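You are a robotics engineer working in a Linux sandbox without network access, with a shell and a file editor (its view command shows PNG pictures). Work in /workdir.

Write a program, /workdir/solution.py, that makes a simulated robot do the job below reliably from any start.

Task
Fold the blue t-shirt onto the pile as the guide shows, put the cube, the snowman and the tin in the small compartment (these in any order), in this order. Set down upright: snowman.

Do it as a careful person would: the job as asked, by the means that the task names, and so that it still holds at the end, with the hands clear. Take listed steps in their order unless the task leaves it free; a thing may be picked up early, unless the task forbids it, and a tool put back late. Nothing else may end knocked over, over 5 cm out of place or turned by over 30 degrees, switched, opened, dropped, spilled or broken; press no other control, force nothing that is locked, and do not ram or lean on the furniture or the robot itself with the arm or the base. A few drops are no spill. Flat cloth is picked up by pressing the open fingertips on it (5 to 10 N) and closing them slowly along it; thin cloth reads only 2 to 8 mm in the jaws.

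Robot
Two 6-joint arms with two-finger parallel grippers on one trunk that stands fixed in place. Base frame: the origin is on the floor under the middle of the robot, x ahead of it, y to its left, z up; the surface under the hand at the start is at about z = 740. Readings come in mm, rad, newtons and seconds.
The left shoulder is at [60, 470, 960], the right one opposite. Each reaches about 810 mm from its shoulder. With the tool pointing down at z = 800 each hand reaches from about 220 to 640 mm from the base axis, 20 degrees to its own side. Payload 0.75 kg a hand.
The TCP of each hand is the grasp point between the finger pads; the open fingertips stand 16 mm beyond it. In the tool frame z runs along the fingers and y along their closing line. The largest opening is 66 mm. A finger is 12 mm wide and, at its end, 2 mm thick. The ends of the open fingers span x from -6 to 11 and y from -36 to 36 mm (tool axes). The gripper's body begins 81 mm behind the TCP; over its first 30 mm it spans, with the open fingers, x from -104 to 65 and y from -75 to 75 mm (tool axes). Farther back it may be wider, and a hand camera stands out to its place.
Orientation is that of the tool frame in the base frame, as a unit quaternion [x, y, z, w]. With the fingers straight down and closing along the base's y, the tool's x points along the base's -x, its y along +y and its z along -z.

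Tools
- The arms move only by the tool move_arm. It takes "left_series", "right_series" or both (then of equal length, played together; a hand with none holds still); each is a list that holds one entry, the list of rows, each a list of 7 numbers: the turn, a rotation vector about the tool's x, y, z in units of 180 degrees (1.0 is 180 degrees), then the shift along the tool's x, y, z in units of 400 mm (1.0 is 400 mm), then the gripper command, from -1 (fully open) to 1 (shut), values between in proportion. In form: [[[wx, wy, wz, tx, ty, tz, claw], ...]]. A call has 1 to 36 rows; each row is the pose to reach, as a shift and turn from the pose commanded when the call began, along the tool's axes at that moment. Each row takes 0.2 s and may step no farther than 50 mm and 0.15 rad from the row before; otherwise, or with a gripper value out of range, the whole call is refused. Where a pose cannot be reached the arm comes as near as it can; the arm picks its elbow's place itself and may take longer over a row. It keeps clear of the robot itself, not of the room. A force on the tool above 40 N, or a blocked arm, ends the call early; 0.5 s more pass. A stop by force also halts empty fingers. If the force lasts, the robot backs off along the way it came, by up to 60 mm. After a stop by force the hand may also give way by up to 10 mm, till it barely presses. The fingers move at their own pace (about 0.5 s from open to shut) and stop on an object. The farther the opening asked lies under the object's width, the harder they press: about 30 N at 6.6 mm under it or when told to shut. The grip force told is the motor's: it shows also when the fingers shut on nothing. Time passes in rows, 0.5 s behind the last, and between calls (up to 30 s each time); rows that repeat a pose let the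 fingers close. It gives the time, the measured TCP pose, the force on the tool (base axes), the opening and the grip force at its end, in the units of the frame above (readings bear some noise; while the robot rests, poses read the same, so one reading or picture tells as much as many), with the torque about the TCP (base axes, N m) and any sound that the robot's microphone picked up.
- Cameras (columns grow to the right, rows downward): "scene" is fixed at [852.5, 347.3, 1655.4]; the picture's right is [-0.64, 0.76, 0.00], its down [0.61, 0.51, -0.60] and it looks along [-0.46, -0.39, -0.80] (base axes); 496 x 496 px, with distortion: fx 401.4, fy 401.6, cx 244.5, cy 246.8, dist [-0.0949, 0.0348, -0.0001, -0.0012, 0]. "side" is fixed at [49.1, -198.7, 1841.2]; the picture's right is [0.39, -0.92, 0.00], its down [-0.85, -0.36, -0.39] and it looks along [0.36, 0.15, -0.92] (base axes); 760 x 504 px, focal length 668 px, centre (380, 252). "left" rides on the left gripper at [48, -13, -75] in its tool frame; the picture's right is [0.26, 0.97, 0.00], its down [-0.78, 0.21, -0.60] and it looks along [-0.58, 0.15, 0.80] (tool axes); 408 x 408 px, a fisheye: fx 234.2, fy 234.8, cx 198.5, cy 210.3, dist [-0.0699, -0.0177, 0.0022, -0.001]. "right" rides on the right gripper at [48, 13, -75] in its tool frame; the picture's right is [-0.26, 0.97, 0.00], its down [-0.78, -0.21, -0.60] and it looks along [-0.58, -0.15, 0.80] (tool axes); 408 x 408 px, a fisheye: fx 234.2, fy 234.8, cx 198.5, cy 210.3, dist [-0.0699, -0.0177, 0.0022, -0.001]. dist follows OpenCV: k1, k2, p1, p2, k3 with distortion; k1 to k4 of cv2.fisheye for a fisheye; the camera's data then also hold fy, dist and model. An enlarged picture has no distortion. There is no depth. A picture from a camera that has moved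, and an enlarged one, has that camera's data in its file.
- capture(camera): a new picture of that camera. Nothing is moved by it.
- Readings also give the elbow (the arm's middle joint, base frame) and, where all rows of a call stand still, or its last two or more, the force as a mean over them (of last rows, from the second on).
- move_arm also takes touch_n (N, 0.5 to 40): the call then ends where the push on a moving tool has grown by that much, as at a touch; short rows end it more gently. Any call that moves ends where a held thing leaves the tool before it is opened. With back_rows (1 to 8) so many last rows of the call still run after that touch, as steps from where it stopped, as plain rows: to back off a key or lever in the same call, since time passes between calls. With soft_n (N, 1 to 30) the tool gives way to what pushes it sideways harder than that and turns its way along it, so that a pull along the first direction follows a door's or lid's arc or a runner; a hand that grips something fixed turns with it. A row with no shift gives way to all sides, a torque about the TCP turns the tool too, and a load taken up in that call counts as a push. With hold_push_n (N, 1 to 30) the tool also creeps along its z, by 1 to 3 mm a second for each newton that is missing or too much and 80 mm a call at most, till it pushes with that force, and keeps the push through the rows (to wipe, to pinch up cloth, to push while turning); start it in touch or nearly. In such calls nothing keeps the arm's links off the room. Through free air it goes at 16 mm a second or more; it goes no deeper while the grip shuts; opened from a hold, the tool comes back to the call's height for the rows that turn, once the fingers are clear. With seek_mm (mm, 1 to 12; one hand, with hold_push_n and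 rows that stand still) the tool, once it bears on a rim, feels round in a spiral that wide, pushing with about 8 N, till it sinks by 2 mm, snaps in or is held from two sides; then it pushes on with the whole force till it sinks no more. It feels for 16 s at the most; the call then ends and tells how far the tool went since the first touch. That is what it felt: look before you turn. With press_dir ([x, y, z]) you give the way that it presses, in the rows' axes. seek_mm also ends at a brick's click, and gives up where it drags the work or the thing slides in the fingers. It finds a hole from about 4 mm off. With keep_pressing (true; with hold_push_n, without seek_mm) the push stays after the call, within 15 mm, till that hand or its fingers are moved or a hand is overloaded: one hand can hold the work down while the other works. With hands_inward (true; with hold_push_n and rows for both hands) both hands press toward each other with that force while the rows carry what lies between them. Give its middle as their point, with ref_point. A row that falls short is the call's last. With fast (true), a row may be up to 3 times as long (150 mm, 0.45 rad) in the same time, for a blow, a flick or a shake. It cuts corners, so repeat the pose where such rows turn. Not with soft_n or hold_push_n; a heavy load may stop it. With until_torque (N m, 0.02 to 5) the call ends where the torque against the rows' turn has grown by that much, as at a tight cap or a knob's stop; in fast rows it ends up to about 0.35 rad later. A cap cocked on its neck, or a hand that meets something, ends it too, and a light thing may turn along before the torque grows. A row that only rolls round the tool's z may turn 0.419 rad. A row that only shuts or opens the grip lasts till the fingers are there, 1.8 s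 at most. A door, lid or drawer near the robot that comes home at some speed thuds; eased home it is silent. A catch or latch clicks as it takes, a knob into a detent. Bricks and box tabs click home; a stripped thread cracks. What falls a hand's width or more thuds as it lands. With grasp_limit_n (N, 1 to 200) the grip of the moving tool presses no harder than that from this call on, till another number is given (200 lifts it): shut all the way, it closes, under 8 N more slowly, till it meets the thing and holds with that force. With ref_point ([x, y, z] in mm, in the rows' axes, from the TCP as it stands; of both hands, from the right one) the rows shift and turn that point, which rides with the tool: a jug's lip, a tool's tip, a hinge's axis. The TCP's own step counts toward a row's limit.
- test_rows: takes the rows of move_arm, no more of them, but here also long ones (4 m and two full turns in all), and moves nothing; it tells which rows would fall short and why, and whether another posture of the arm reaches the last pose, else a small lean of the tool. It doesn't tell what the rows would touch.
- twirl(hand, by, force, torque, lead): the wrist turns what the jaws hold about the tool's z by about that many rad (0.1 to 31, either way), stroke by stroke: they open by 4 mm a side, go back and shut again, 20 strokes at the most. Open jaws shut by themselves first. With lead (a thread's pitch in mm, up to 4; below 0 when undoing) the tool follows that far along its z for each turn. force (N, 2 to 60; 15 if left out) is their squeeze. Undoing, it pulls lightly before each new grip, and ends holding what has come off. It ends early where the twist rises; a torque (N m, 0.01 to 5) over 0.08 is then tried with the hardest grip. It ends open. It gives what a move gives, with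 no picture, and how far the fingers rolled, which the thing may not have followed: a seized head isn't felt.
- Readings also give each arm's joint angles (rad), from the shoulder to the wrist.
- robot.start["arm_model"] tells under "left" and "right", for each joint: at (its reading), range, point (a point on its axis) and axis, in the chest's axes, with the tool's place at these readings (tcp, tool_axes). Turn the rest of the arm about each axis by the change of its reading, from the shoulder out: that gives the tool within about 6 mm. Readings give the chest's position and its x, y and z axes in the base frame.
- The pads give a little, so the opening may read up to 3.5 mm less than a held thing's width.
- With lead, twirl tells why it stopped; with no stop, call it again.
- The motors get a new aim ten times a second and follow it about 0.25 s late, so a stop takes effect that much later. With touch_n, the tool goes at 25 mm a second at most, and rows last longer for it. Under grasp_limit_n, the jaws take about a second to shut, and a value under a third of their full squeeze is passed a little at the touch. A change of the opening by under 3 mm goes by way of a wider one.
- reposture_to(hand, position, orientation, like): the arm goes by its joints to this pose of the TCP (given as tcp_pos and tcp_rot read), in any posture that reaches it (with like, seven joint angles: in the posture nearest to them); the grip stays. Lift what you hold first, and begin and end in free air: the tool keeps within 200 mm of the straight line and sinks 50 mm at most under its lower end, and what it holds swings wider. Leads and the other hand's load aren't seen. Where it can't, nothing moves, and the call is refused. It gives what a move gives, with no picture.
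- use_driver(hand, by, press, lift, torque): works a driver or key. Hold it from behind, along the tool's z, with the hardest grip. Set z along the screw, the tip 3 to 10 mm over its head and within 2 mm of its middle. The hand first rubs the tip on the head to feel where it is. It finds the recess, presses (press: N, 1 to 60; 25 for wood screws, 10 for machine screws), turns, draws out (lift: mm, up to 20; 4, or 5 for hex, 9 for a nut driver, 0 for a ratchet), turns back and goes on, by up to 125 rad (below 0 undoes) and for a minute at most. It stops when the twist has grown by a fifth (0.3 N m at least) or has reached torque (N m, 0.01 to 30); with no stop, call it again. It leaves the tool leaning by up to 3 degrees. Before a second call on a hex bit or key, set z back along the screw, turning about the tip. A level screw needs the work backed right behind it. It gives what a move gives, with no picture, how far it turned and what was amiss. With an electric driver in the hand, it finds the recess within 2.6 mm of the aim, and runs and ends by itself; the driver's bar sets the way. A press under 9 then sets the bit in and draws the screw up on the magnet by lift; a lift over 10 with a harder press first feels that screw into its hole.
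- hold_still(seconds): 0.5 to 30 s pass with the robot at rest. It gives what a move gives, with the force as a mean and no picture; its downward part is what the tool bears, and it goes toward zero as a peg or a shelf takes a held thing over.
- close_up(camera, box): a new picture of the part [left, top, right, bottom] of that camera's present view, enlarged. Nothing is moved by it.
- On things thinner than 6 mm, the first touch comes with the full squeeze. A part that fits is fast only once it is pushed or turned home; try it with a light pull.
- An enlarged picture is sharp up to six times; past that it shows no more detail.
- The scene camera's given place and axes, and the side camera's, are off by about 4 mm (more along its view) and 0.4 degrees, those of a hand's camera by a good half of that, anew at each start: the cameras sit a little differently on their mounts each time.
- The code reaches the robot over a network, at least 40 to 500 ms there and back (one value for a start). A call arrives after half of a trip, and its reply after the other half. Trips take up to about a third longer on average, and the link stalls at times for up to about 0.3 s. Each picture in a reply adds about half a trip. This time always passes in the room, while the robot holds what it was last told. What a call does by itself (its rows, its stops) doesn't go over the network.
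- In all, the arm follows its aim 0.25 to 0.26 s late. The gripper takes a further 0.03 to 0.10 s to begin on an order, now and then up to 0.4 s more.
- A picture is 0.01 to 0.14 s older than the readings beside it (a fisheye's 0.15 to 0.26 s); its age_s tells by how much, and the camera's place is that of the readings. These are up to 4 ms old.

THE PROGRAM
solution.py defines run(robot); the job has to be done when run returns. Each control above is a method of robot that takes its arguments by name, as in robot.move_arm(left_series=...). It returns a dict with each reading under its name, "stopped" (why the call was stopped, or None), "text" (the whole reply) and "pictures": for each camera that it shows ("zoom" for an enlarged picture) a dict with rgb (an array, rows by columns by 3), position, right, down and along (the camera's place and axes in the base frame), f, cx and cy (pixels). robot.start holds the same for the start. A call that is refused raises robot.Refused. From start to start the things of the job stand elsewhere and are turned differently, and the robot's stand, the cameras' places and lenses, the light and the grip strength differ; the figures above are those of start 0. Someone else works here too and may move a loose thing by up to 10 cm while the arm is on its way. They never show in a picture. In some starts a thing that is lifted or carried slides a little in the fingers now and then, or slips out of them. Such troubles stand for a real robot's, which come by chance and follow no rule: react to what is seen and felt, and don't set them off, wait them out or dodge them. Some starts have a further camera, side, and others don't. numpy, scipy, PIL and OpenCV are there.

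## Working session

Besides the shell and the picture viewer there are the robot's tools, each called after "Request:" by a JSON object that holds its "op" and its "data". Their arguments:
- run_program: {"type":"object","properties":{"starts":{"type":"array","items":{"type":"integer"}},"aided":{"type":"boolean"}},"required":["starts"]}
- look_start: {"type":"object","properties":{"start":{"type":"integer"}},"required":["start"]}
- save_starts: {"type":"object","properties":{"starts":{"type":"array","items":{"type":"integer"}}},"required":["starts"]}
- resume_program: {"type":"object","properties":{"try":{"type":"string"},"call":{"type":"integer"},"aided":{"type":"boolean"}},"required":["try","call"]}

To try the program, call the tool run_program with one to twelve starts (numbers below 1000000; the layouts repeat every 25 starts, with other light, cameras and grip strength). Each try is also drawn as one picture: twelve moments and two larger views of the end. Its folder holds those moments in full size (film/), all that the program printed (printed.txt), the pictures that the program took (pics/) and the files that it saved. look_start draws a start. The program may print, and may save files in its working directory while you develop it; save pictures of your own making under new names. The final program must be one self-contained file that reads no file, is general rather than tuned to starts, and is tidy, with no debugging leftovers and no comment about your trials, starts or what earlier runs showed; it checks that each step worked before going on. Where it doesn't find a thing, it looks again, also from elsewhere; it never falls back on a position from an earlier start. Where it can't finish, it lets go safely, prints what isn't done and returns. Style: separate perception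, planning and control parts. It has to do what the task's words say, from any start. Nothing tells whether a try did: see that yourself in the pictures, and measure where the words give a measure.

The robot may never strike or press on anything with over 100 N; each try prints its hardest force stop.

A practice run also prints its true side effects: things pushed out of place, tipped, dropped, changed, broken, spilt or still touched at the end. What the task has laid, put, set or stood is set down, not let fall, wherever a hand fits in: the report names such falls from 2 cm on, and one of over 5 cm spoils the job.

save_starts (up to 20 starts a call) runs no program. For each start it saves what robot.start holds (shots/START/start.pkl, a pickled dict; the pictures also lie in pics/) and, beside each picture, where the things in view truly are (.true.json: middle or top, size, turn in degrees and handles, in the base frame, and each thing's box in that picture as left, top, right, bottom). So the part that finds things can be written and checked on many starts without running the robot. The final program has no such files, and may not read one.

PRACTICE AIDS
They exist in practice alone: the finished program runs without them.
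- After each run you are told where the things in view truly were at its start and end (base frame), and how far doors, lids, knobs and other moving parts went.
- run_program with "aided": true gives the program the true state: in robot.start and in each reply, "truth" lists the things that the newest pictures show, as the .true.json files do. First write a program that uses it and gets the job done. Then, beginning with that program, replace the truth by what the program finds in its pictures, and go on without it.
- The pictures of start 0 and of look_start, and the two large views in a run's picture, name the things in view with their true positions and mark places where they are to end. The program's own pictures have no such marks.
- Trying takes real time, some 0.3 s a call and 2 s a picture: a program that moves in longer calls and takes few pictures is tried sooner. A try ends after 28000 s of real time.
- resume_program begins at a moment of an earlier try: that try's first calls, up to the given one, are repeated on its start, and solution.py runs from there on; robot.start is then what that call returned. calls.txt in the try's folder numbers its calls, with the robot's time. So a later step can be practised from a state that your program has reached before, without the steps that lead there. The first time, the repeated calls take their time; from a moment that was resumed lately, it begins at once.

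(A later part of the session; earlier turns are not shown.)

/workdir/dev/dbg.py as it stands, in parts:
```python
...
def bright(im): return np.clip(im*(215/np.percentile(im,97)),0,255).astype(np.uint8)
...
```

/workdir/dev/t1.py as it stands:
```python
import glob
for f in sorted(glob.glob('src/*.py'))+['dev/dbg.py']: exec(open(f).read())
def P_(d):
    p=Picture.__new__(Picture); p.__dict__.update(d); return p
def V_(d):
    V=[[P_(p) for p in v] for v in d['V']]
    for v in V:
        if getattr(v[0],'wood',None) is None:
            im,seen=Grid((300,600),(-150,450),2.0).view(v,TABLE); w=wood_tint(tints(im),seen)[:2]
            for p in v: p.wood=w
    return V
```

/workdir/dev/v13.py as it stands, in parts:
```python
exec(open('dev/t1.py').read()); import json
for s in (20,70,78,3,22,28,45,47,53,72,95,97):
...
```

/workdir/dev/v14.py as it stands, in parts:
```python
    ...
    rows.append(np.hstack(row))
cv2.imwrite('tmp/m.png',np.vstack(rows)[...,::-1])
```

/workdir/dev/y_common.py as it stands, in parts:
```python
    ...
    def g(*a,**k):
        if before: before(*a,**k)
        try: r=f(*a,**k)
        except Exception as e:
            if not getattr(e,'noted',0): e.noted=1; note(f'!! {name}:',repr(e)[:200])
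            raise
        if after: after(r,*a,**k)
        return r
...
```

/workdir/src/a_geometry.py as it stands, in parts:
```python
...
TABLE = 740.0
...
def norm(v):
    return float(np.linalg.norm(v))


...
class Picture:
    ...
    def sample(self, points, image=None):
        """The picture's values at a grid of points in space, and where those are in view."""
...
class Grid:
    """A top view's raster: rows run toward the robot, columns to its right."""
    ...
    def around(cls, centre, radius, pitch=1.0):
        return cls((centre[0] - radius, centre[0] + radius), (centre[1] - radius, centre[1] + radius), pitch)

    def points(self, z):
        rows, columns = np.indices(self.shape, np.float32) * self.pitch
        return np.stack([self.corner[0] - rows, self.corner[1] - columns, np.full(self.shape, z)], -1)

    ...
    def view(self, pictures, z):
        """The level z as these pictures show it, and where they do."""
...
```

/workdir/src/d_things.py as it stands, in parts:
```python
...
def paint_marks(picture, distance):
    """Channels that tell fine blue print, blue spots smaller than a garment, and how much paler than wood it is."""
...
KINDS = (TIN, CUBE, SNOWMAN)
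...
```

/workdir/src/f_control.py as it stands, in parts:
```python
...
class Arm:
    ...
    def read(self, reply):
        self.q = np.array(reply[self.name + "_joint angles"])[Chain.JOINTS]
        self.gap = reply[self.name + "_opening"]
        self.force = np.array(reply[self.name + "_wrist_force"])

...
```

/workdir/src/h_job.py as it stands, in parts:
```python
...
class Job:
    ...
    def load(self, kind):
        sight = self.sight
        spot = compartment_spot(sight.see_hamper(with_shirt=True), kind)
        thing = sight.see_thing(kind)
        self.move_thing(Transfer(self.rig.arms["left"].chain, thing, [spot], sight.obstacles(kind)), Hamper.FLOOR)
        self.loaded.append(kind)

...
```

Request:
{"op": "run_program", "data": {"starts": [100,101,102,104,107,108,110,111,112,116,118,123], "aided": true}}

```text
start 100: the program ran to its end; ended at 148 s after 126 calls; force stops 0; side effects: none; picture: runs/016_start100/film.png
truly, at the start (base frame, mm): blue baby t-shirt middle [438.0, 39.0, 760.0], its own corners (two of the hem, then the upper outer ends) [[389.0, 40.0, 741.0], [419.0, 50.0, 742.0], [369.0, 41.0, 743.0], [488.0, 2.0, 741.0]], the middle of its top edge [416.0, 105.0, 742.0], 28% lying open; cube middle [342.0, 300.0, 758.0], turned 49.0 degrees; small compartment top [565.0, -412.0, 744.0], turned -108.0 degrees; snowman middle [516.0, 292.0, 771.0], turned -76.0 degrees; tin middle [523.0, 126.0, 752.0], turned 71.0 degrees; folded teal baby t-shirt middle [409.0, -367.0, 774.0], turned -106.0 degrees; folded red baby t-shirt middle [417.0, -374.0, 754.0], turned -109.0 degrees
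truly, at the end (base frame, mm): blue baby t-shirt middle [438.0, 39.0, 760.0], its own corners (two of the hem, then the upper outer ends) [[389.0, 40.0, 741.0], [419.0, 50.0, 742.0], [369.0, 41.0, 743.0], [488.0, 2.0, 741.0]], the middle of its top edge [416.0, 105.0, 742.0], 28% lying open; cube middle [342.0, 300.0, 758.0], turned 49.0 degrees; small compartment top [565.0, -412.0, 744.0], turned -108.0 degrees; snowman middle [516.0, 292.0, 771.0], turned -76.0 degrees; tin middle [523.0, 126.0, 752.0], turned 71.0 degrees; folded teal baby t-shirt middle [409.0, -367.0, 774.0], turned -106.0 degrees; folded red baby t-shirt middle [417.0, -374.0, 754.0], turned -109.0 degrees; brown gift hamper middle [456.0, -377.0, 752.0], turned -108.0 degrees

start 101: the program ran to its end; ended at 154 s after 131 calls; force stops 0; side effects: none; picture: runs/016_start101/film.png
truly, at the start (base frame, mm): blue baby t-shirt middle [435.0, -105.0, 760.0], its own corners (two of the hem, then the upper outer ends) [[400.0, -70.0, 741.0], [429.0, -84.0, 742.0], [386.0, -56.0, 743.0], [447.0, -166.0, 741.0]], the middle of its top edge [464.0, -41.0, 742.0], 29% lying open; cube middle [404.0, 295.0, 758.0], turned 91.0 degrees; small compartment top [601.0, -447.0, 744.0], turned -116.0 degrees; snowman middle [294.0, 238.0, 771.0], turned -119.0 degrees; tin middle [444.0, 97.0, 752.0], turned 144.0 degrees; folded teal baby t-shirt middle [453.0, -381.0, 774.0], turned -114.0 degrees; folded red baby t-shirt middle [461.0, -384.0, 754.0], turned -117.0 degrees; brown gift hamper middle [499.0, -397.0, 752.0], turned -116.0 degrees
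truly, at the end (base frame, mm): blue baby t-shirt middle [435.0, -105.0, 760.0], its own corners (two of the hem, then the upper outer ends) [[400.0, -70.0, 741.0], [429.0, -84.0, 742.0], [386.0, -56.0, 743.0], [447.0, -166.0, 741.0]], the middle of its top edge [464.0, -41.0, 742.0], 29% lying open; cube middle [404.0, 295.0, 758.0], turned 91.0 degrees; small compartment top [601.0, -447.0, 744.0], turned -116.0 degrees; snowman middle [294.0, 238.0, 771.0], turned -119.0 degrees; tin middle [444.0, 97.0, 752.0], turned 144.0 degrees; folded teal baby t-shirt middle [453.0, -381.0, 774.0], turned -114.0 degrees; folded red baby t-shirt middle [461.0, -384.0, 754.0], turned -117.0 degrees; brown gift hamper middle [499.0, -397.0, 752.0], turned -116.0 degrees; folding guide middle [841.0, -260.0, 873.0], turned -100.0 degrees

start 102: the program ran to its end; ended at 154 s after 130 calls; force stops 0; side effects: none; picture: runs/016_start102/film.png
truly, at the start (base frame, mm): blue baby t-shirt middle [510.0, -116.0, 760.0], its own corners (two of the hem, then the upper outer ends) [[462.0, -107.0, 741.0], [494.0, -102.0, 742.0], [442.0, -103.0, 743.0], [554.0, -160.0, 741.0]], the middle of its top edge [499.0, -47.0, 742.0], 28% lying open; cube middle [433.0, 159.0, 758.0], turned 166.0 degrees; small compartment top [606.0, -390.0, 744.0], turned -88.0 degrees; snowman middle [462.0, 319.0, 771.0], turned 121.0 degrees; tin middle [561.0, 71.0, 752.0], turned 70.0 degrees; folded teal baby t-shirt middle [444.0, -402.0, 774.0], turned -86.0 degrees; folded red baby t-shirt middle [453.0, -396.0, 754.0], turned -89.0 degrees; brown gift hamper middle [492.0, -395.0, 752.0], turned -88.0 degrees
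truly, at the end (base frame, mm): blue baby t-shirt middle [510.0, -116.0, 760.0], its own corners (two of the hem, then the upper outer ends) [[462.0, -107.0, 741.0], [494.0, -102.0, 742.0], [442.0, -103.0, 743.0], [554.0, -160.0, 741.0]], the middle of its top edge [499.0, -47.0, 742.0], 28% lying open; cube middle [433.0, 159.0, 758.0], turned 166.0 degrees; small compartment top [606.0, -390.0, 744.0], turned -88.0 degrees; snowman middle [462.0, 319.0, 771.0], turned 121.0 degrees; tin middle [561.0, 71.0, 752.0], turned 70.0 degrees; folded teal baby t-shirt middle [444.0, -402.0, 774.0], turned -86.0 degrees; folded red baby t-shirt middle [453.0, -396.0, 754.0], turned -89.0 degrees; brown gift hamper middle [492.0, -395.0, 752.0], turned -88.0 degrees

start 104: the program ran to its end; ended at 163 s after 136 calls; force stops 0; side effects: none; picture: runs/016_start104/film.png
truly, at the start (base frame, mm): blue baby t-shirt middle [531.0, -68.0, 760.0], its own corners (two of the hem, then the upper outer ends) [[494.0, -35.0, 741.0], [524.0, -48.0, 742.0], [480.0, -21.0, 743.0], [545.0, -129.0, 741.0]], the middle of its top edge [557.0, -4.0, 742.0], 28% lying open; cube middle [463.0, 178.0, 758.0], turned -109.0 degrees; small compartment top [596.0, -360.0, 744.0], turned -82.0 degrees; snowman middle [352.0, 106.0, 771.0], turned -91.0 degrees; tin middle [580.0, 320.0, 752.0], turned -5.0 degrees
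truly, at the end (base frame, mm): blue baby t-shirt middle [531.0, -68.0, 760.0], its own corners (two of the hem, then the upper outer ends) [[494.0, -35.0, 741.0], [524.0, -48.0, 742.0], [480.0, -21.0, 743.0], [545.0, -129.0, 741.0]], the middle of its top edge [557.0, -4.0, 742.0], 28% lying open; cube middle [463.0, 178.0, 758.0], turned -109.0 degrees; small compartment top [596.0, -360.0, 744.0], turned -82.0 degrees; snowman middle [352.0, 106.0, 771.0], turned -91.0 degrees; tin middle [580.0, 320.0, 752.0], turned -5.0 degrees; folded teal baby t-shirt middle [436.0, -388.0, 774.0], turned -81.0 degrees; folded red baby t-shirt middle [445.0, -378.0, 754.0], turned -83.0 degrees; brown gift hamper middle [483.0, -376.0, 752.0], turned -82.0 degrees; folding guide middle [826.0, -199.0, 873.0], turned -75.0 degrees

start 107: the program ran to its end; ended at 305 s after 226 calls; force stops 0; side effects: none; picture: runs/016_start107/film.png
truly, at the start (base frame, mm): blue baby t-shirt middle [577.0, -95.0, 760.0], its own corners (two of the hem, then the upper outer ends) [[539.0, -64.0, 741.0], [569.0, -75.0, 742.0], [524.0, -50.0, 743.0], [594.0, -155.0, 741.0]], the middle of its top edge [601.0, -30.0, 742.0], 28% lying open; cube middle [657.0, 213.0, 758.0], turned 25.0 degrees; small compartment top [617.0, -369.0, 744.0], turned -70.0 degrees; snowman middle [512.0, 175.0, 771.0], turned -138.0 degrees; tin middle [431.0, 134.0, 752.0], turned 32.0 degrees; folded teal baby t-shirt middle [467.0, -430.0, 774.0], turned -68.0 degrees; folded red baby t-shirt middle [473.0, -418.0, 754.0], turned -71.0 degrees; brown gift hamper middle [510.0, -408.0, 752.0], turned -70.0 degrees
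truly, at the end (base frame, mm): blue baby t-shirt middle [577.0, -95.0, 760.0], its own corners (two of the hem, then the upper outer ends) [[538.0, -63.0, 741.0], [569.0, -75.0, 742.0], [523.0, -49.0, 743.0], [594.0, -155.0, 741.0]], the middle of its top edge [601.0, -30.0, 742.0], 28% lying open; cube middle [657.0, 213.0, 758.0], turned 25.0 degrees; small compartment top [617.0, -369.0, 744.0], turned -70.0 degrees; snowman middle [524.0, 392.0, 771.0], turned -152.0 degrees; tin middle [411.0, 392.0, 752.0], turned 67.0 degrees; folded teal baby t-shirt middle [467.0, -430.0, 774.0], turned -68.0 degrees; folded red baby t-shirt middle [473.0, -418.0, 754.0], turned -71.0 degrees; brown gift hamper middle [510.0, -408.0, 752.0], turned -70.0 degrees

start 108: the program ran to its end; ended at 154 s after 126 calls; force stops 0; side effects: none; picture: runs/016_start108/film.png
truly, at the start (base frame, mm): blue baby t-shirt middle [637.0, -142.0, 760.0], its own corners (two of the hem, then the upper outer ends) [[592.0, -122.0, 741.0], [623.0, -125.0, 742.0], [573.0, -114.0, 743.0], [669.0, -195.0, 741.0]], the middle of its top edge [641.0, -73.0, 742.0], 28% lying open; cube middle [547.0, 265.0, 758.0], turned 72.0 degrees; small compartment top [657.0, -464.0, 744.0], turned -86.0 degrees; snowman middle [501.0, 137.0, 771.0], turned -139.0 degrees; tin middle [619.0, 44.0, 752.0], turned 60.0 degrees
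truly, at the end (base frame, mm): blue baby t-shirt middle [637.0, -142.0, 760.0], its own corners (two of the hem, then the upper outer ends) [[592.0, -122.0, 741.0], [623.0, -125.0, 742.0], [573.0, -114.0, 743.0], [669.0, -195.0, 741.0]], the middle of its top edge [641.0, -73.0, 742.0], 28% lying open; cube middle [547.0, 265.0, 758.0], turned 72.0 degrees; small compartment top [657.0, -464.0, 744.0], turned -86.0 degrees; snowman middle [501.0, 137.0, 771.0], turned -139.0 degrees; tin middle [619.0, 44.0, 752.0], turned 60.0 degrees; folded teal baby t-shirt middle [495.0, -481.0, 774.0], turned -85.0 degrees; folded red baby t-shirt middle [505.0, -474.0, 754.0], turned -87.0 degrees; brown gift hamper middle [543.0, -472.0, 752.0], turned -86.0 degrees; folding guide middle [856.0, -259.0, 873.0], turned -95.0 degrees

start 110: the program ran to its end; ended at 254 s after 213 calls; force stops 0; side effects: none; picture: runs/016_start110/film.png
truly, at the start (base frame, mm): blue baby t-shirt middle [427.0, -124.0, 760.0], its own corners (two of the hem, then the upper outer ends) [[386.0, -97.0, 741.0], [417.0, -105.0, 742.0], [370.0, -86.0, 743.0], [450.0, -182.0, 741.0]], the middle of its top edge [444.0, -57.0, 742.0], 28% lying open; cube middle [530.0, 238.0, 758.0], turned 173.0 degrees; small compartment top [573.0, -389.0, 744.0], turned -94.0 degrees; snowman middle [594.0, 25.0, 771.0], turned -3.0 degrees; tin middle [321.0, 318.0, 752.0], turned -135.0 degrees; folded teal baby t-shirt middle [411.0, -383.0, 774.0], turned -93.0 degrees; folded red baby t-shirt middle [419.0, -383.0, 754.0], turned -95.0 degrees; brown gift hamper middle [459.0, -381.0, 752.0], turned -94.0 degrees
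truly, at the end (base frame, mm): blue baby t-shirt middle [427.0, -124.0, 760.0], its own corners (two of the hem, then the upper outer ends) [[386.0, -97.0, 741.0], [417.0, -105.0, 742.0], [370.0, -86.0, 743.0], [450.0, -182.0, 741.0]], the middle of its top edge [444.0, -57.0, 742.0], 28% lying open; cube middle [541.0, 391.0, 758.0], turned 170.0 degrees; small compartment top [573.0, -389.0, 744.0], turned -94.0 degrees; snowman middle [424.0, 389.0, 771.0], turned -16.0 degrees; tin middle [321.0, 318.0, 752.0], turned -135.0 degrees; folded teal baby t-shirt middle [411.0, -383.0, 774.0], turned -93.0 degrees; brown gift hamper middle [459.0, -381.0, 752.0], turned -94.0 degrees; folded red baby t-shirt middle [419.0, -383.0, 754.0], turned -95.0 degrees; folding guide middle [792.0, -119.0, 873.0], turned -76.0 degrees

start 111: the program ran to its end; ended at 178 s after 131 calls; force stops 0; side effects: none; picture: runs/016_start111/film.png
truly, at the start (base frame, mm): blue baby t-shirt middle [391.0, -52.0, 760.0], its own corners (two of the hem, then the upper outer ends) [[342.0, -50.0, 741.0], [373.0, -41.0, 742.0], [322.0, -49.0, 743.0], [441.0, -90.0, 741.0]], the middle of its top edge [370.0, 14.0, 742.0], 28% lying open; cube middle [342.0, 268.0, 758.0], turned -87.0 degrees; small compartment top [624.0, -281.0, 744.0], turned -86.0 degrees; snowman middle [344.0, 182.0, 771.0], turned -175.0 degrees; tin middle [524.0, 141.0, 752.0], turned 18.0 degrees; folded teal baby t-shirt middle [462.0, -298.0, 774.0], turned -84.0 degrees; folded red baby t-shirt middle [472.0, -291.0, 754.0], turned -87.0 degrees; brown gift hamper middle [510.0, -289.0, 752.0], turned -86.0 degrees; folding guide middle [721.0, 68.0, 873.0], turned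 -90.0 degrees
truly, at the end (base frame, mm): blue baby t-shirt middle [391.0, -52.0, 760.0], its own corners (two of the hem, then the upper outer ends) [[342.0, -50.0, 741.0], [373.0, -41.0, 742.0], [322.0, -49.0, 743.0], [441.0, -90.0, 741.0]], the middle of its top edge [370.0, 14.0, 742.0], 28% lying open; cube middle [342.0, 268.0, 758.0], turned -87.0 degrees; small compartment top [624.0, -281.0, 744.0], turned -86.0 degrees; snowman middle [344.0, 182.0, 771.0], turned -175.0 degrees; tin middle [524.0, 141.0, 752.0], turned 18.0 degrees; folded teal baby t-shirt middle [462.0, -298.0, 774.0], turned -84.0 degrees; folded red baby t-shirt middle [472.0, -291.0, 754.0], turned -87.0 degrees; brown gift hamper middle [510.0, -289.0, 752.0], turned -86.0 degrees

start 112: the program ran to its end; ended at 278 s after 222 calls; force stops 0; side effects: none; picture: runs/016_start112/film.png
truly, at the start (base frame, mm): blue baby t-shirt middle [576.0, -44.0, 760.0], its own corners (two of the hem, then the upper outer ends) [[536.0, -14.0, 741.0], [567.0, -24.0, 742.0], [520.0, -2.0, 743.0], [595.0, -103.0, 741.0]], the middle of its top edge [596.0, 23.0, 742.0], 28% lying open; cube middle [621.0, 335.0, 758.0], turned -12.0 degrees; small compartment top [659.0, -415.0, 744.0], turned -102.0 degrees; snowman middle [479.0, 160.0, 771.0], turned -13.0 degrees; tin middle [457.0, 302.0, 752.0], turned -6.0 degrees; folded teal baby t-shirt middle [499.0, -385.0, 774.0], turned -101.0 degrees; folded red baby t-shirt middle [507.0, -391.0, 754.0], turned -104.0 degrees; brown gift hamper middle [547.0, -391.0, 752.0], turned -102.0 degrees
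truly, at the end (base frame, mm): blue baby t-shirt middle [576.0, -44.0, 760.0], its own corners (two of the hem, then the upper outer ends) [[536.0, -14.0, 741.0], [567.0, -24.0, 742.0], [520.0, -2.0, 743.0], [595.0, -103.0, 741.0]], the middle of its top edge [596.0, 23.0, 742.0], 28% lying open; cube middle [621.0, 335.0, 758.0], turned -12.0 degrees; small compartment top [659.0, -415.0, 744.0], turned -102.0 degrees; snowman middle [512.0, 391.0, 771.0], turned 6.0 degrees; tin middle [457.0, 302.0, 752.0], turned -6.0 degrees; folded teal baby t-shirt middle [499.0, -385.0, 774.0], turned -101.0 degrees; folded red baby t-shirt middle [507.0, -391.0, 754.0], turned -104.0 degrees; brown gift hamper middle [547.0, -391.0, 752.0], turned -102.0 degrees

start 116: the program ran to its end; ended at 164 s after 133 calls; force stops 0; side effects: none; picture: runs/016_start116/film.png
truly, at the start (base frame, mm): blue baby t-shirt middle [493.0, -101.0, 760.0], its own corners (two of the hem, then the upper outer ends) [[447.0, -83.0, 741.0], [479.0, -84.0, 742.0], [429.0, -75.0, 743.0], [527.0, -152.0, 741.0]], the middle of its top edge [495.0, -31.0, 742.0], 28% lying open; cube middle [282.0, 168.0, 758.0], turned -54.0 degrees; small compartment top [583.0, -357.0, 744.0], turned -80.0 degrees; snowman middle [314.0, 95.0, 771.0], turned 157.0 degrees; tin middle [318.0, -21.0, 752.0], turned 170.0 degrees; folded teal baby t-shirt middle [424.0, -391.0, 774.0], turned -79.0 degrees; folded red baby t-shirt middle [433.0, -379.0, 754.0], turned -81.0 degrees; brown gift hamper middle [471.0, -377.0, 752.0], turned -80.0 degrees
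truly, at the end (base frame, mm): blue baby t-shirt middle [493.0, -101.0, 760.0], its own corners (two of the hem, then the upper outer ends) [[447.0, -83.0, 741.0], [479.0, -84.0, 742.0], [429.0, -75.0, 743.0], [527.0, -152.0, 741.0]], the middle of its top edge [495.0, -31.0, 742.0], 28% lying open; cube middle [282.0, 168.0, 758.0], turned -54.0 degrees; small compartment top [583.0, -357.0, 744.0], turned -80.0 degrees; snowman middle [314.0, 95.0, 771.0], turned 157.0 degrees; tin middle [318.0, -21.0, 752.0], turned 170.0 degrees; folded teal baby t-shirt middle [424.0, -391.0, 774.0], turned -79.0 degrees; folded red baby t-shirt middle [433.0, -379.0, 754.0], turned -81.0 degrees; brown gift hamper middle [471.0, -377.0, 752.0], turned -80.0 degrees

start 118: the program ran to its end; ended at 160 s after 130 calls; force stops 0; side effects: none; picture: runs/016_start118/film.png
truly, at the start (base frame, mm): blue baby t-shirt middle [415.0, -122.0, 760.0], its own corners (two of the hem, then the upper outer ends) [[369.0, -104.0, 741.0], [401.0, -105.0, 742.0], [351.0, -96.0, 743.0], [450.0, -173.0, 741.0]], the middle of its top edge [417.0, -52.0, 742.0], 28% lying open; cube middle [301.0, -15.0, 758.0], turned -137.0 degrees; small compartment top [553.0, -501.0, 744.0], turned -112.0 degrees; snowman middle [425.0, 164.0, 771.0], turned -175.0 degrees; tin middle [493.0, 85.0, 752.0], turned -63.0 degrees; folded teal baby t-shirt middle [400.0, -446.0, 774.0], turned -110.0 degrees; folded red baby t-shirt middle [408.0, -451.0, 754.0], turned -113.0 degrees; brown gift hamper middle [447.0, -459.0, 752.0], turned -112.0 degrees; folding guide middle [783.0, -121.0, 873.0], turned -99.0 degrees
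truly, at the end (base frame, mm): blue baby t-shirt middle [415.0, -122.0, 760.0], its own corners (two of the hem, then the upper outer ends) [[369.0, -104.0, 741.0], [401.0, -105.0, 742.0], [351.0, -96.0, 743.0], [450.0, -173.0, 741.0]], the middle of its top edge [417.0, -52.0, 742.0], 28% lying open; cube middle [301.0, -15.0, 758.0], turned -137.0 degrees; small compartment top [553.0, -501.0, 744.0], turned -112.0 degrees; snowman middle [425.0, 164.0, 771.0], turned -175.0 degrees; tin middle [493.0, 85.0, 752.0], turned -63.0 degrees; folded teal baby t-shirt middle [400.0, -446.0, 774.0], turned -110.0 degrees; folded red baby t-shirt middle [408.0, -451.0, 754.0], turned -113.0 degrees; brown gift hamper middle [447.0, -459.0, 752.0], turned -112.0 degrees

start 123: the program ran to its end; ended at 147 s after 130 calls; force stops 0; side effects: none; picture: runs/016_start123/film.png
truly, at the start (base frame, mm): blue baby t-shirt middle [462.0, -92.0, 760.0], its own corners (two of the hem, then the upper outer ends) [[414.0, -82.0, 741.0], [446.0, -78.0, 742.0], [394.0, -78.0, 743.0], [506.0, -136.0, 741.0]], the middle of its top edge [452.0, -23.0, 742.0], 28% lying open; cube middle [621.0, 66.0, 758.0], turned 58.0 degrees; small compartment top [619.0, -376.0, 744.0], turned -87.0 degrees; snowman middle [470.0, 228.0, 771.0], turned -61.0 degrees; tin middle [542.0, 105.0, 752.0], turned 13.0 degrees; folded teal baby t-shirt middle [458.0, -391.0, 774.0], turned -85.0 degrees; folded red baby t-shirt middle [468.0, -385.0, 754.0], turned -88.0 degrees; brown gift hamper middle [506.0, -383.0, 752.0], turned -87.0 degrees
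truly, at the end (base frame, mm): blue baby t-shirt middle [462.0, -92.0, 760.0], its own corners (two of the hem, then the upper outer ends) [[414.0, -82.0, 741.0], [446.0, -78.0, 742.0], [394.0, -78.0, 743.0], [506.0, -136.0, 741.0]], the middle of its top edge [452.0, -23.0, 742.0], 28% lying open; cube middle [621.0, 66.0, 758.0], turned 58.0 degrees; small compartment top [619.0, -376.0, 744.0], turned -87.0 degrees; snowman middle [470.0, 228.0, 771.0], turned -61.0 degrees; tin middle [542.0, 105.0, 752.0], turned 13.0 degrees; folded teal baby t-shirt middle [458.0, -391.0, 774.0], turned -85.0 degrees; folded red baby t-shirt middle [468.0, -385.0, 754.0], turned -88.0 degrees; brown gift hamper middle [506.0, -383.0, 752.0], turned -87.0 degrees
```

```bash
cd /workdir; for s in 100 101 102 104 107 108 110 111 112 116 118 123; do echo "== $s"; grep -E "^edge|hamper look|!!|^plan|Error|Trouble|end$" runs/016_start$s/log.txt | cut -c1-150 | uniq | head -9; done
```

```text
== 100
edge 195.0 near 281 guide [637, -1, 15] offset [1, 3, 0]
[86 t=108.7 real=141] hamper look4 [463, -378, 343] c=0.24 true=([456, -377, 752], -108.0, 0)
    raise Trouble(f"the {missing[0].name} is not in sight")
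<run_path>.Trouble: the snowman is not in sight
[126 t=148.0 real=194] end
== 101
edge 236.0 near 264 guide [751, -251, -10] offset [-4, 6, 1]
[91 t=111.3 real=140] hamper look4 [493, -400, 334] c=0.28 true=([499, -397, 752], -116.0, 0)
    raise Trouble(f"the {missing[0].name} is not in sight")
<run_path>.Trouble: the snowman is not in sight
[131 t=153.5 real=193] end
== 102
edge 282.0 near 292 guide [741, -9, -8] offset [-1, -1, 3]
[93 t=114.4 real=145] hamper look4 [490, -388, 2] c=0.33 true=([492, -395, 752], -88.0, 0)
    raise Trouble(f"the {missing[0].name} is not in sight")
<run_path>.Trouble: the snowman is not in sight
[130 t=154.1 real=193] end
== 104
edge 172.0 near 268 guide [742, -231, 16] offset [-6, -1, 2]
[90 t=113.2 real=144] hamper look4 [486, -379, 8] c=0.32 true=([483, -376, 752], -82.0, 0)
    raise Trouble(f"the {missing[0].name} is not in sight")
<run_path>.Trouble: the snowman is not in sight
[136 t=162.2 real=206] end
== 107
edge 182.0 near 280 guide [778, -180, 7] offset [11, -2, 2]
[92 t=125.0 real=157] hamper look5 [523, -416, 20] c=0.33 true=([510, -408, 752], -70.0, 0)
plan tin cost=5 lean=0 yaw=-45->-12 goal=[421, 391, 740]
plan cube cost=7 lean=0 yaw=4->-9 goal=[541, 391, 740]
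plan snowman cost=379 lean=50 yaw=-45->-44 goal=[481, 481, 740]
!! pick_up: Trouble('the fingers missed the snowman')
!! park: Trouble('the snowman is not in sight')
!! park: KeyError(<<run_path>.Kind object at 0x7ff42ee33cb0>)
KeyError: <<run_path>.Kind object at 0x7ff42ee33cb0>
== 108
edge 171.0 near 275 guide [770, -259, -4] offset [0, -1, -1]
[92 t=117.3 real=143] hamper look5 [544, -471, 4] c=0.31 true=([543, -472, 752], -86.0, 0)
    raise Trouble(f"the {missing[0].name} is not in sight")
<run_path>.Trouble: the snowman is not in sight
[126 t=153.6 real=188] end
== 110
edge 184.0 near 267 guide [705, -148, 15] offset [-3, 4, 1]
[93 t=109.3 real=145] hamper look4 [456, -386, 356] c=0.31 true=([459, -381, 752], -94.0, 0)
plan cube cost=4 lean=0 yaw=-19->-9 goal=[541, 391, 740]
plan snowman cost=38 lean=45 yaw=-45->-57 goal=[421, 391, 740]
!! park: Trouble('the snowman does not stand where it was set down')
!! park: Trouble('the snowman is not in sight')
!! park: KeyError(<<run_path>.Kind object at 0x7f652102fcb0>)
KeyError: <<run_path>.Kind object at 0x7f652102fcb0>
[213 t=253.6 real=309] end
== 111
edge 194.0 near 278 guide [630, 72, 1] offset [11, -6, 2]
[96 t=133.0 real=157] hamper look5 [519, -283, 5] c=0.29 true=([510, -289, 752], -86.0, 0)
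    raise Trouble(f"the {missing[0].name} is not in sight")
<run_path>.Trouble: the snowman is not in sight
[131 t=177.2 real=209] end
== 112
edge 329.0 near 339 guide [755, -152, -1] offset [1, 5, 0]
[91 t=122.5 real=160] hamper look4 [538, -392, 347] c=0.27 true=([547, -391, 752], -102.0, 0)
plan snowman cost=10 lean=0 yaw=-30->-10 goal=[511, 391, 740]
!! park: Trouble('the snowman does not stand where it was set down')
!! park: Trouble('the snowman is not in sight')
!! park: KeyError(<<run_path>.Kind object at 0x7fda4c633cb0>)
KeyError: <<run_path>.Kind object at 0x7fda4c633cb0>
[222 t=277.3 real=336] end
== 116
edge 239.0 near 269 guide [717, -66, 10] offset [-8, -11, -1]
[93 t=118.1 real=150] hamper look4 [479, -390, 11] c=0.31 true=([471, -377, 752], -80.0, 0)
    raise Trouble(f"the {missing[0].name} is not in sight")
<run_path>.Trouble: the snowman is not in sight
[133 t=163.4 real=204] end
== 118
edge 185.0 near 271 guide [684, -101, -9] offset [-1, 3, 2]
[90 t=115.5 real=142] hamper look5 [440, -450, 338] c=0.26 true=([447, -459, 752], -112.0, 0)
    raise Trouble(f"the {missing[0].name} is not in sight")
<run_path>.Trouble: the snowman is not in sight
[130 t=159.5 real=198] end
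== 123
edge 276.0 near 286 guide [784, -66, -6] offset [-11, -4, 3]
[93 t=108.8 real=141] hamper look4 [497, -389, 4] c=0.31 true=([506, -383, 752], -87.0, 0)
    raise Trouble(f"the {missing[0].name} is not in sight")
<run_path>.Trouble: the snowman is not in sight
[130 t=147.1 real=193] end
```

```bash
cd /workdir; cat > dev/v15.py <<'E'
exec(open('dev/t1.py').read()); rows=[]; row=[]
for s in (100,101,102,104,107,108,110,111,112,116,118,123):
    D=pickle.load(open(f'runs/016_start{s}/look001.pkl','rb')); V=V_(D); g=Grid((140,400),(-260,260),2.0)
    im=np.hstack([bright(g.view(v,TABLE)[0]) for v in V]); cv2.putText(im,str(s),(3,12),0,0.45,(255,0,0)); rows.append(im)
cv2.imwrite('tmp/m.png',np.vstack([np.hstack(rows[i:i+3]) for i in range(0,12,3)])[...,::-1])
rows=[]
for s in (100,101,102,104,107,108,110,111,112,116,118,123):
    best=[]
    for f in sorted(glob.glob(f'runs/016_start{s}/look*.pkl')):
        D=pickle.load(open(f,'rb'))
        if D['look'][2]!=250: continue
        for k in KINDS:
            c=np.array(D['things'][k.name]['centre'])
            if norm(c[:2]-D['look'][0])<25 and k not in [b[0] for b in best]: best.append((k,c,V_(D)[0][0]))
    row=[]
    for k in KINDS:
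        b=[x for x in best if x[0] is k]
        if not b: row.append(np.zeros((130,260,3),np.uint8)); continue
        _,c,p=b[0]; pts=Grid.around(c,52,0.8).points(740+k.height-8)
        row+=[bright(p.sample(pts)[0]),(p.sample(pts,paint_marks(p,norm(c-p.position)))[0]*250).astype(np.uint8)]
    rows.append(np.hstack(row))
cv2.imwrite('tmp/n.png',np.vstack([np.hstack(rows[i:i+2]) for i in range(0,12,2)])[...,::-1])
E
python3 dev/v15.py; grep -hE "^  (snow|cube|tin)" runs/016_start{100,112}/log.txt | head -40
```

```text
  snowman look5 r=240 [538, 124, 0] s=0.26 true=([516, 292, 771], -76.0, 0)
  cube look5 r=240 [531, 298, 58] s=1.31 true=([342, 300, 758], 49.0, 0)
  cube look6 r=60 [524, 298, 2] s=0.87 true=([342, 300, 758], 49.0, 0)
  tin look6 r=240 [532, 130, 0] s=0.87 true=([523, 126, 752], 71.0, 0)
  tin look7 r=60 [532, 130, 0] s=0.99 true=([523, 126, 752], 71.0, 0)
  snowman look8 r=240 [524, 294, 0] s=0.93 true=([516, 292, 771], -76.0, 0)
  snowman look9 r=60 [526, 296, 0] s=0.27 true=([516, 292, 771], -76.0, 0)
  snowman look10 r=240 [526, 294, 0] s=0.21 true=([516, 292, 771], -76.0, 0)
  snowman look11 r=240 [526, 298, 0] s=0.54 true=([516, 292, 771], -76.0, 0)
  snowman look12 r=60 [524, 298, 0] s=0.26 true=([516, 292, 771], -76.0, 0)
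  snowman look13 r=240 [527, 301, 0] s=0.33 true=([516, 292, 771], -76.0, 0)
  snowman look14 r=240 [537, 124, 0] s=0.27 true=([516, 292, 771], -76.0, 0)
  snowman look15 r=240 [350, 316, 0] s=0.01 true=([516, 292, 771], -76.0, 0)
  snowman look5 r=240 [456, 294, 0] s=0.26 true=([479, 160, 771], -13.0, 0)
  cube look5 r=240 [610, 64, 73] s=0.91 true=([621, 335, 758], -12.0, 0)
  cube look6 r=60 [628, 24, 75] s=0.40 true=([621, 335, 758], -12.0, 0)
  cube look7 r=60 [630, 25, 26] s=0.46 true=([621, 335, 758], -12.0, 0)
  tin look7 r=240 [455, 301, 0] s=0.78 true=([457, 302, 752], -6.0, 0)
  tin look8 r=60 [454, 304, 0] s=0.97 true=([457, 302, 752], -6.0, 0)
  snowman look9 r=240 [456, 296, 0] s=0.26 true=([479, 160, 771], -13.0, 0)
  snowman look10 r=240 [462, 299, 0] s=0.27 true=([479, 160, 771], -13.0, 0)
  snowman look11 r=240 [468, 299, 0] s=0.16 true=([479, 160, 771], -13.0, 0)
  snowman look12 r=240 [476, 162, 0] s=0.59 true=([479, 160, 771], -13.0, 0)
  snowman look13 r=60 [476, 162, 0] s=0.82 true=([479, 160, 771], -13.0, 0)
  tin look14 r=120 [456, 301, 0] s=0.75 true=([457, 302, 752], -6.0, 0)
  snowman look15 r=120 [474, 162, 0] s=0.62 true=([479, 160, 771], -13.0, 0)
  snowman look16 r=240 [476, 158, 0] s=0.26 true=([479, 160, 771], -13.0, 0)
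  snowman look17 r=240 [456, 296, 0] s=0.26 true=([479, 160, 771], -13.0, 0)
  snowman look18 r=240 [461, 299, 0] s=0.27 true=([479, 160, 771], -13.0, 0)
  snowman look19 r=240 [466, 298, 0] s=0.17 true=([479, 160, 771], -13.0, 0)
  snowman look20 r=240 [476, 162, 0] s=0.68 true=([479, 160, 771], -13.0, 0)
  snowman look21 r=60 [476, 162, 0] s=0.80 true=([479, 160, 771], -13.0, 0)
  snowman look23 r=120 [476, 163, 0] s=0.50 true=([479, 160, 771], -13.0, 0)
  snowman look24 r=240 [477, 158, 0] s=0.26 true=([479, 160, 771], -13.0, 0)
  snowman look25 r=240 [456, 296, 0] s=0.26 true=([479, 160, 771], -13.0, 0)
  snowman look26 r=240 [462, 300, 0] s=0.27 true=([479, 160, 771], -13.0, 0)
  snowman look27 r=240 [468, 298, 0] s=0.12 true=([479, 160, 771], -13.0, 0)
  snowman look28 r=240 [474, 162, 0] s=0.66 true=([479, 160, 771], -13.0, 0)
  snowman look29 r=60 [477, 163, 0] s=0.77 true=([479, 160, 771], -13.0, 0)
  snowman look30 r=30 [510, 393, 0] s=0.23 true=([512, 391, 771], 6.0, 0)
```

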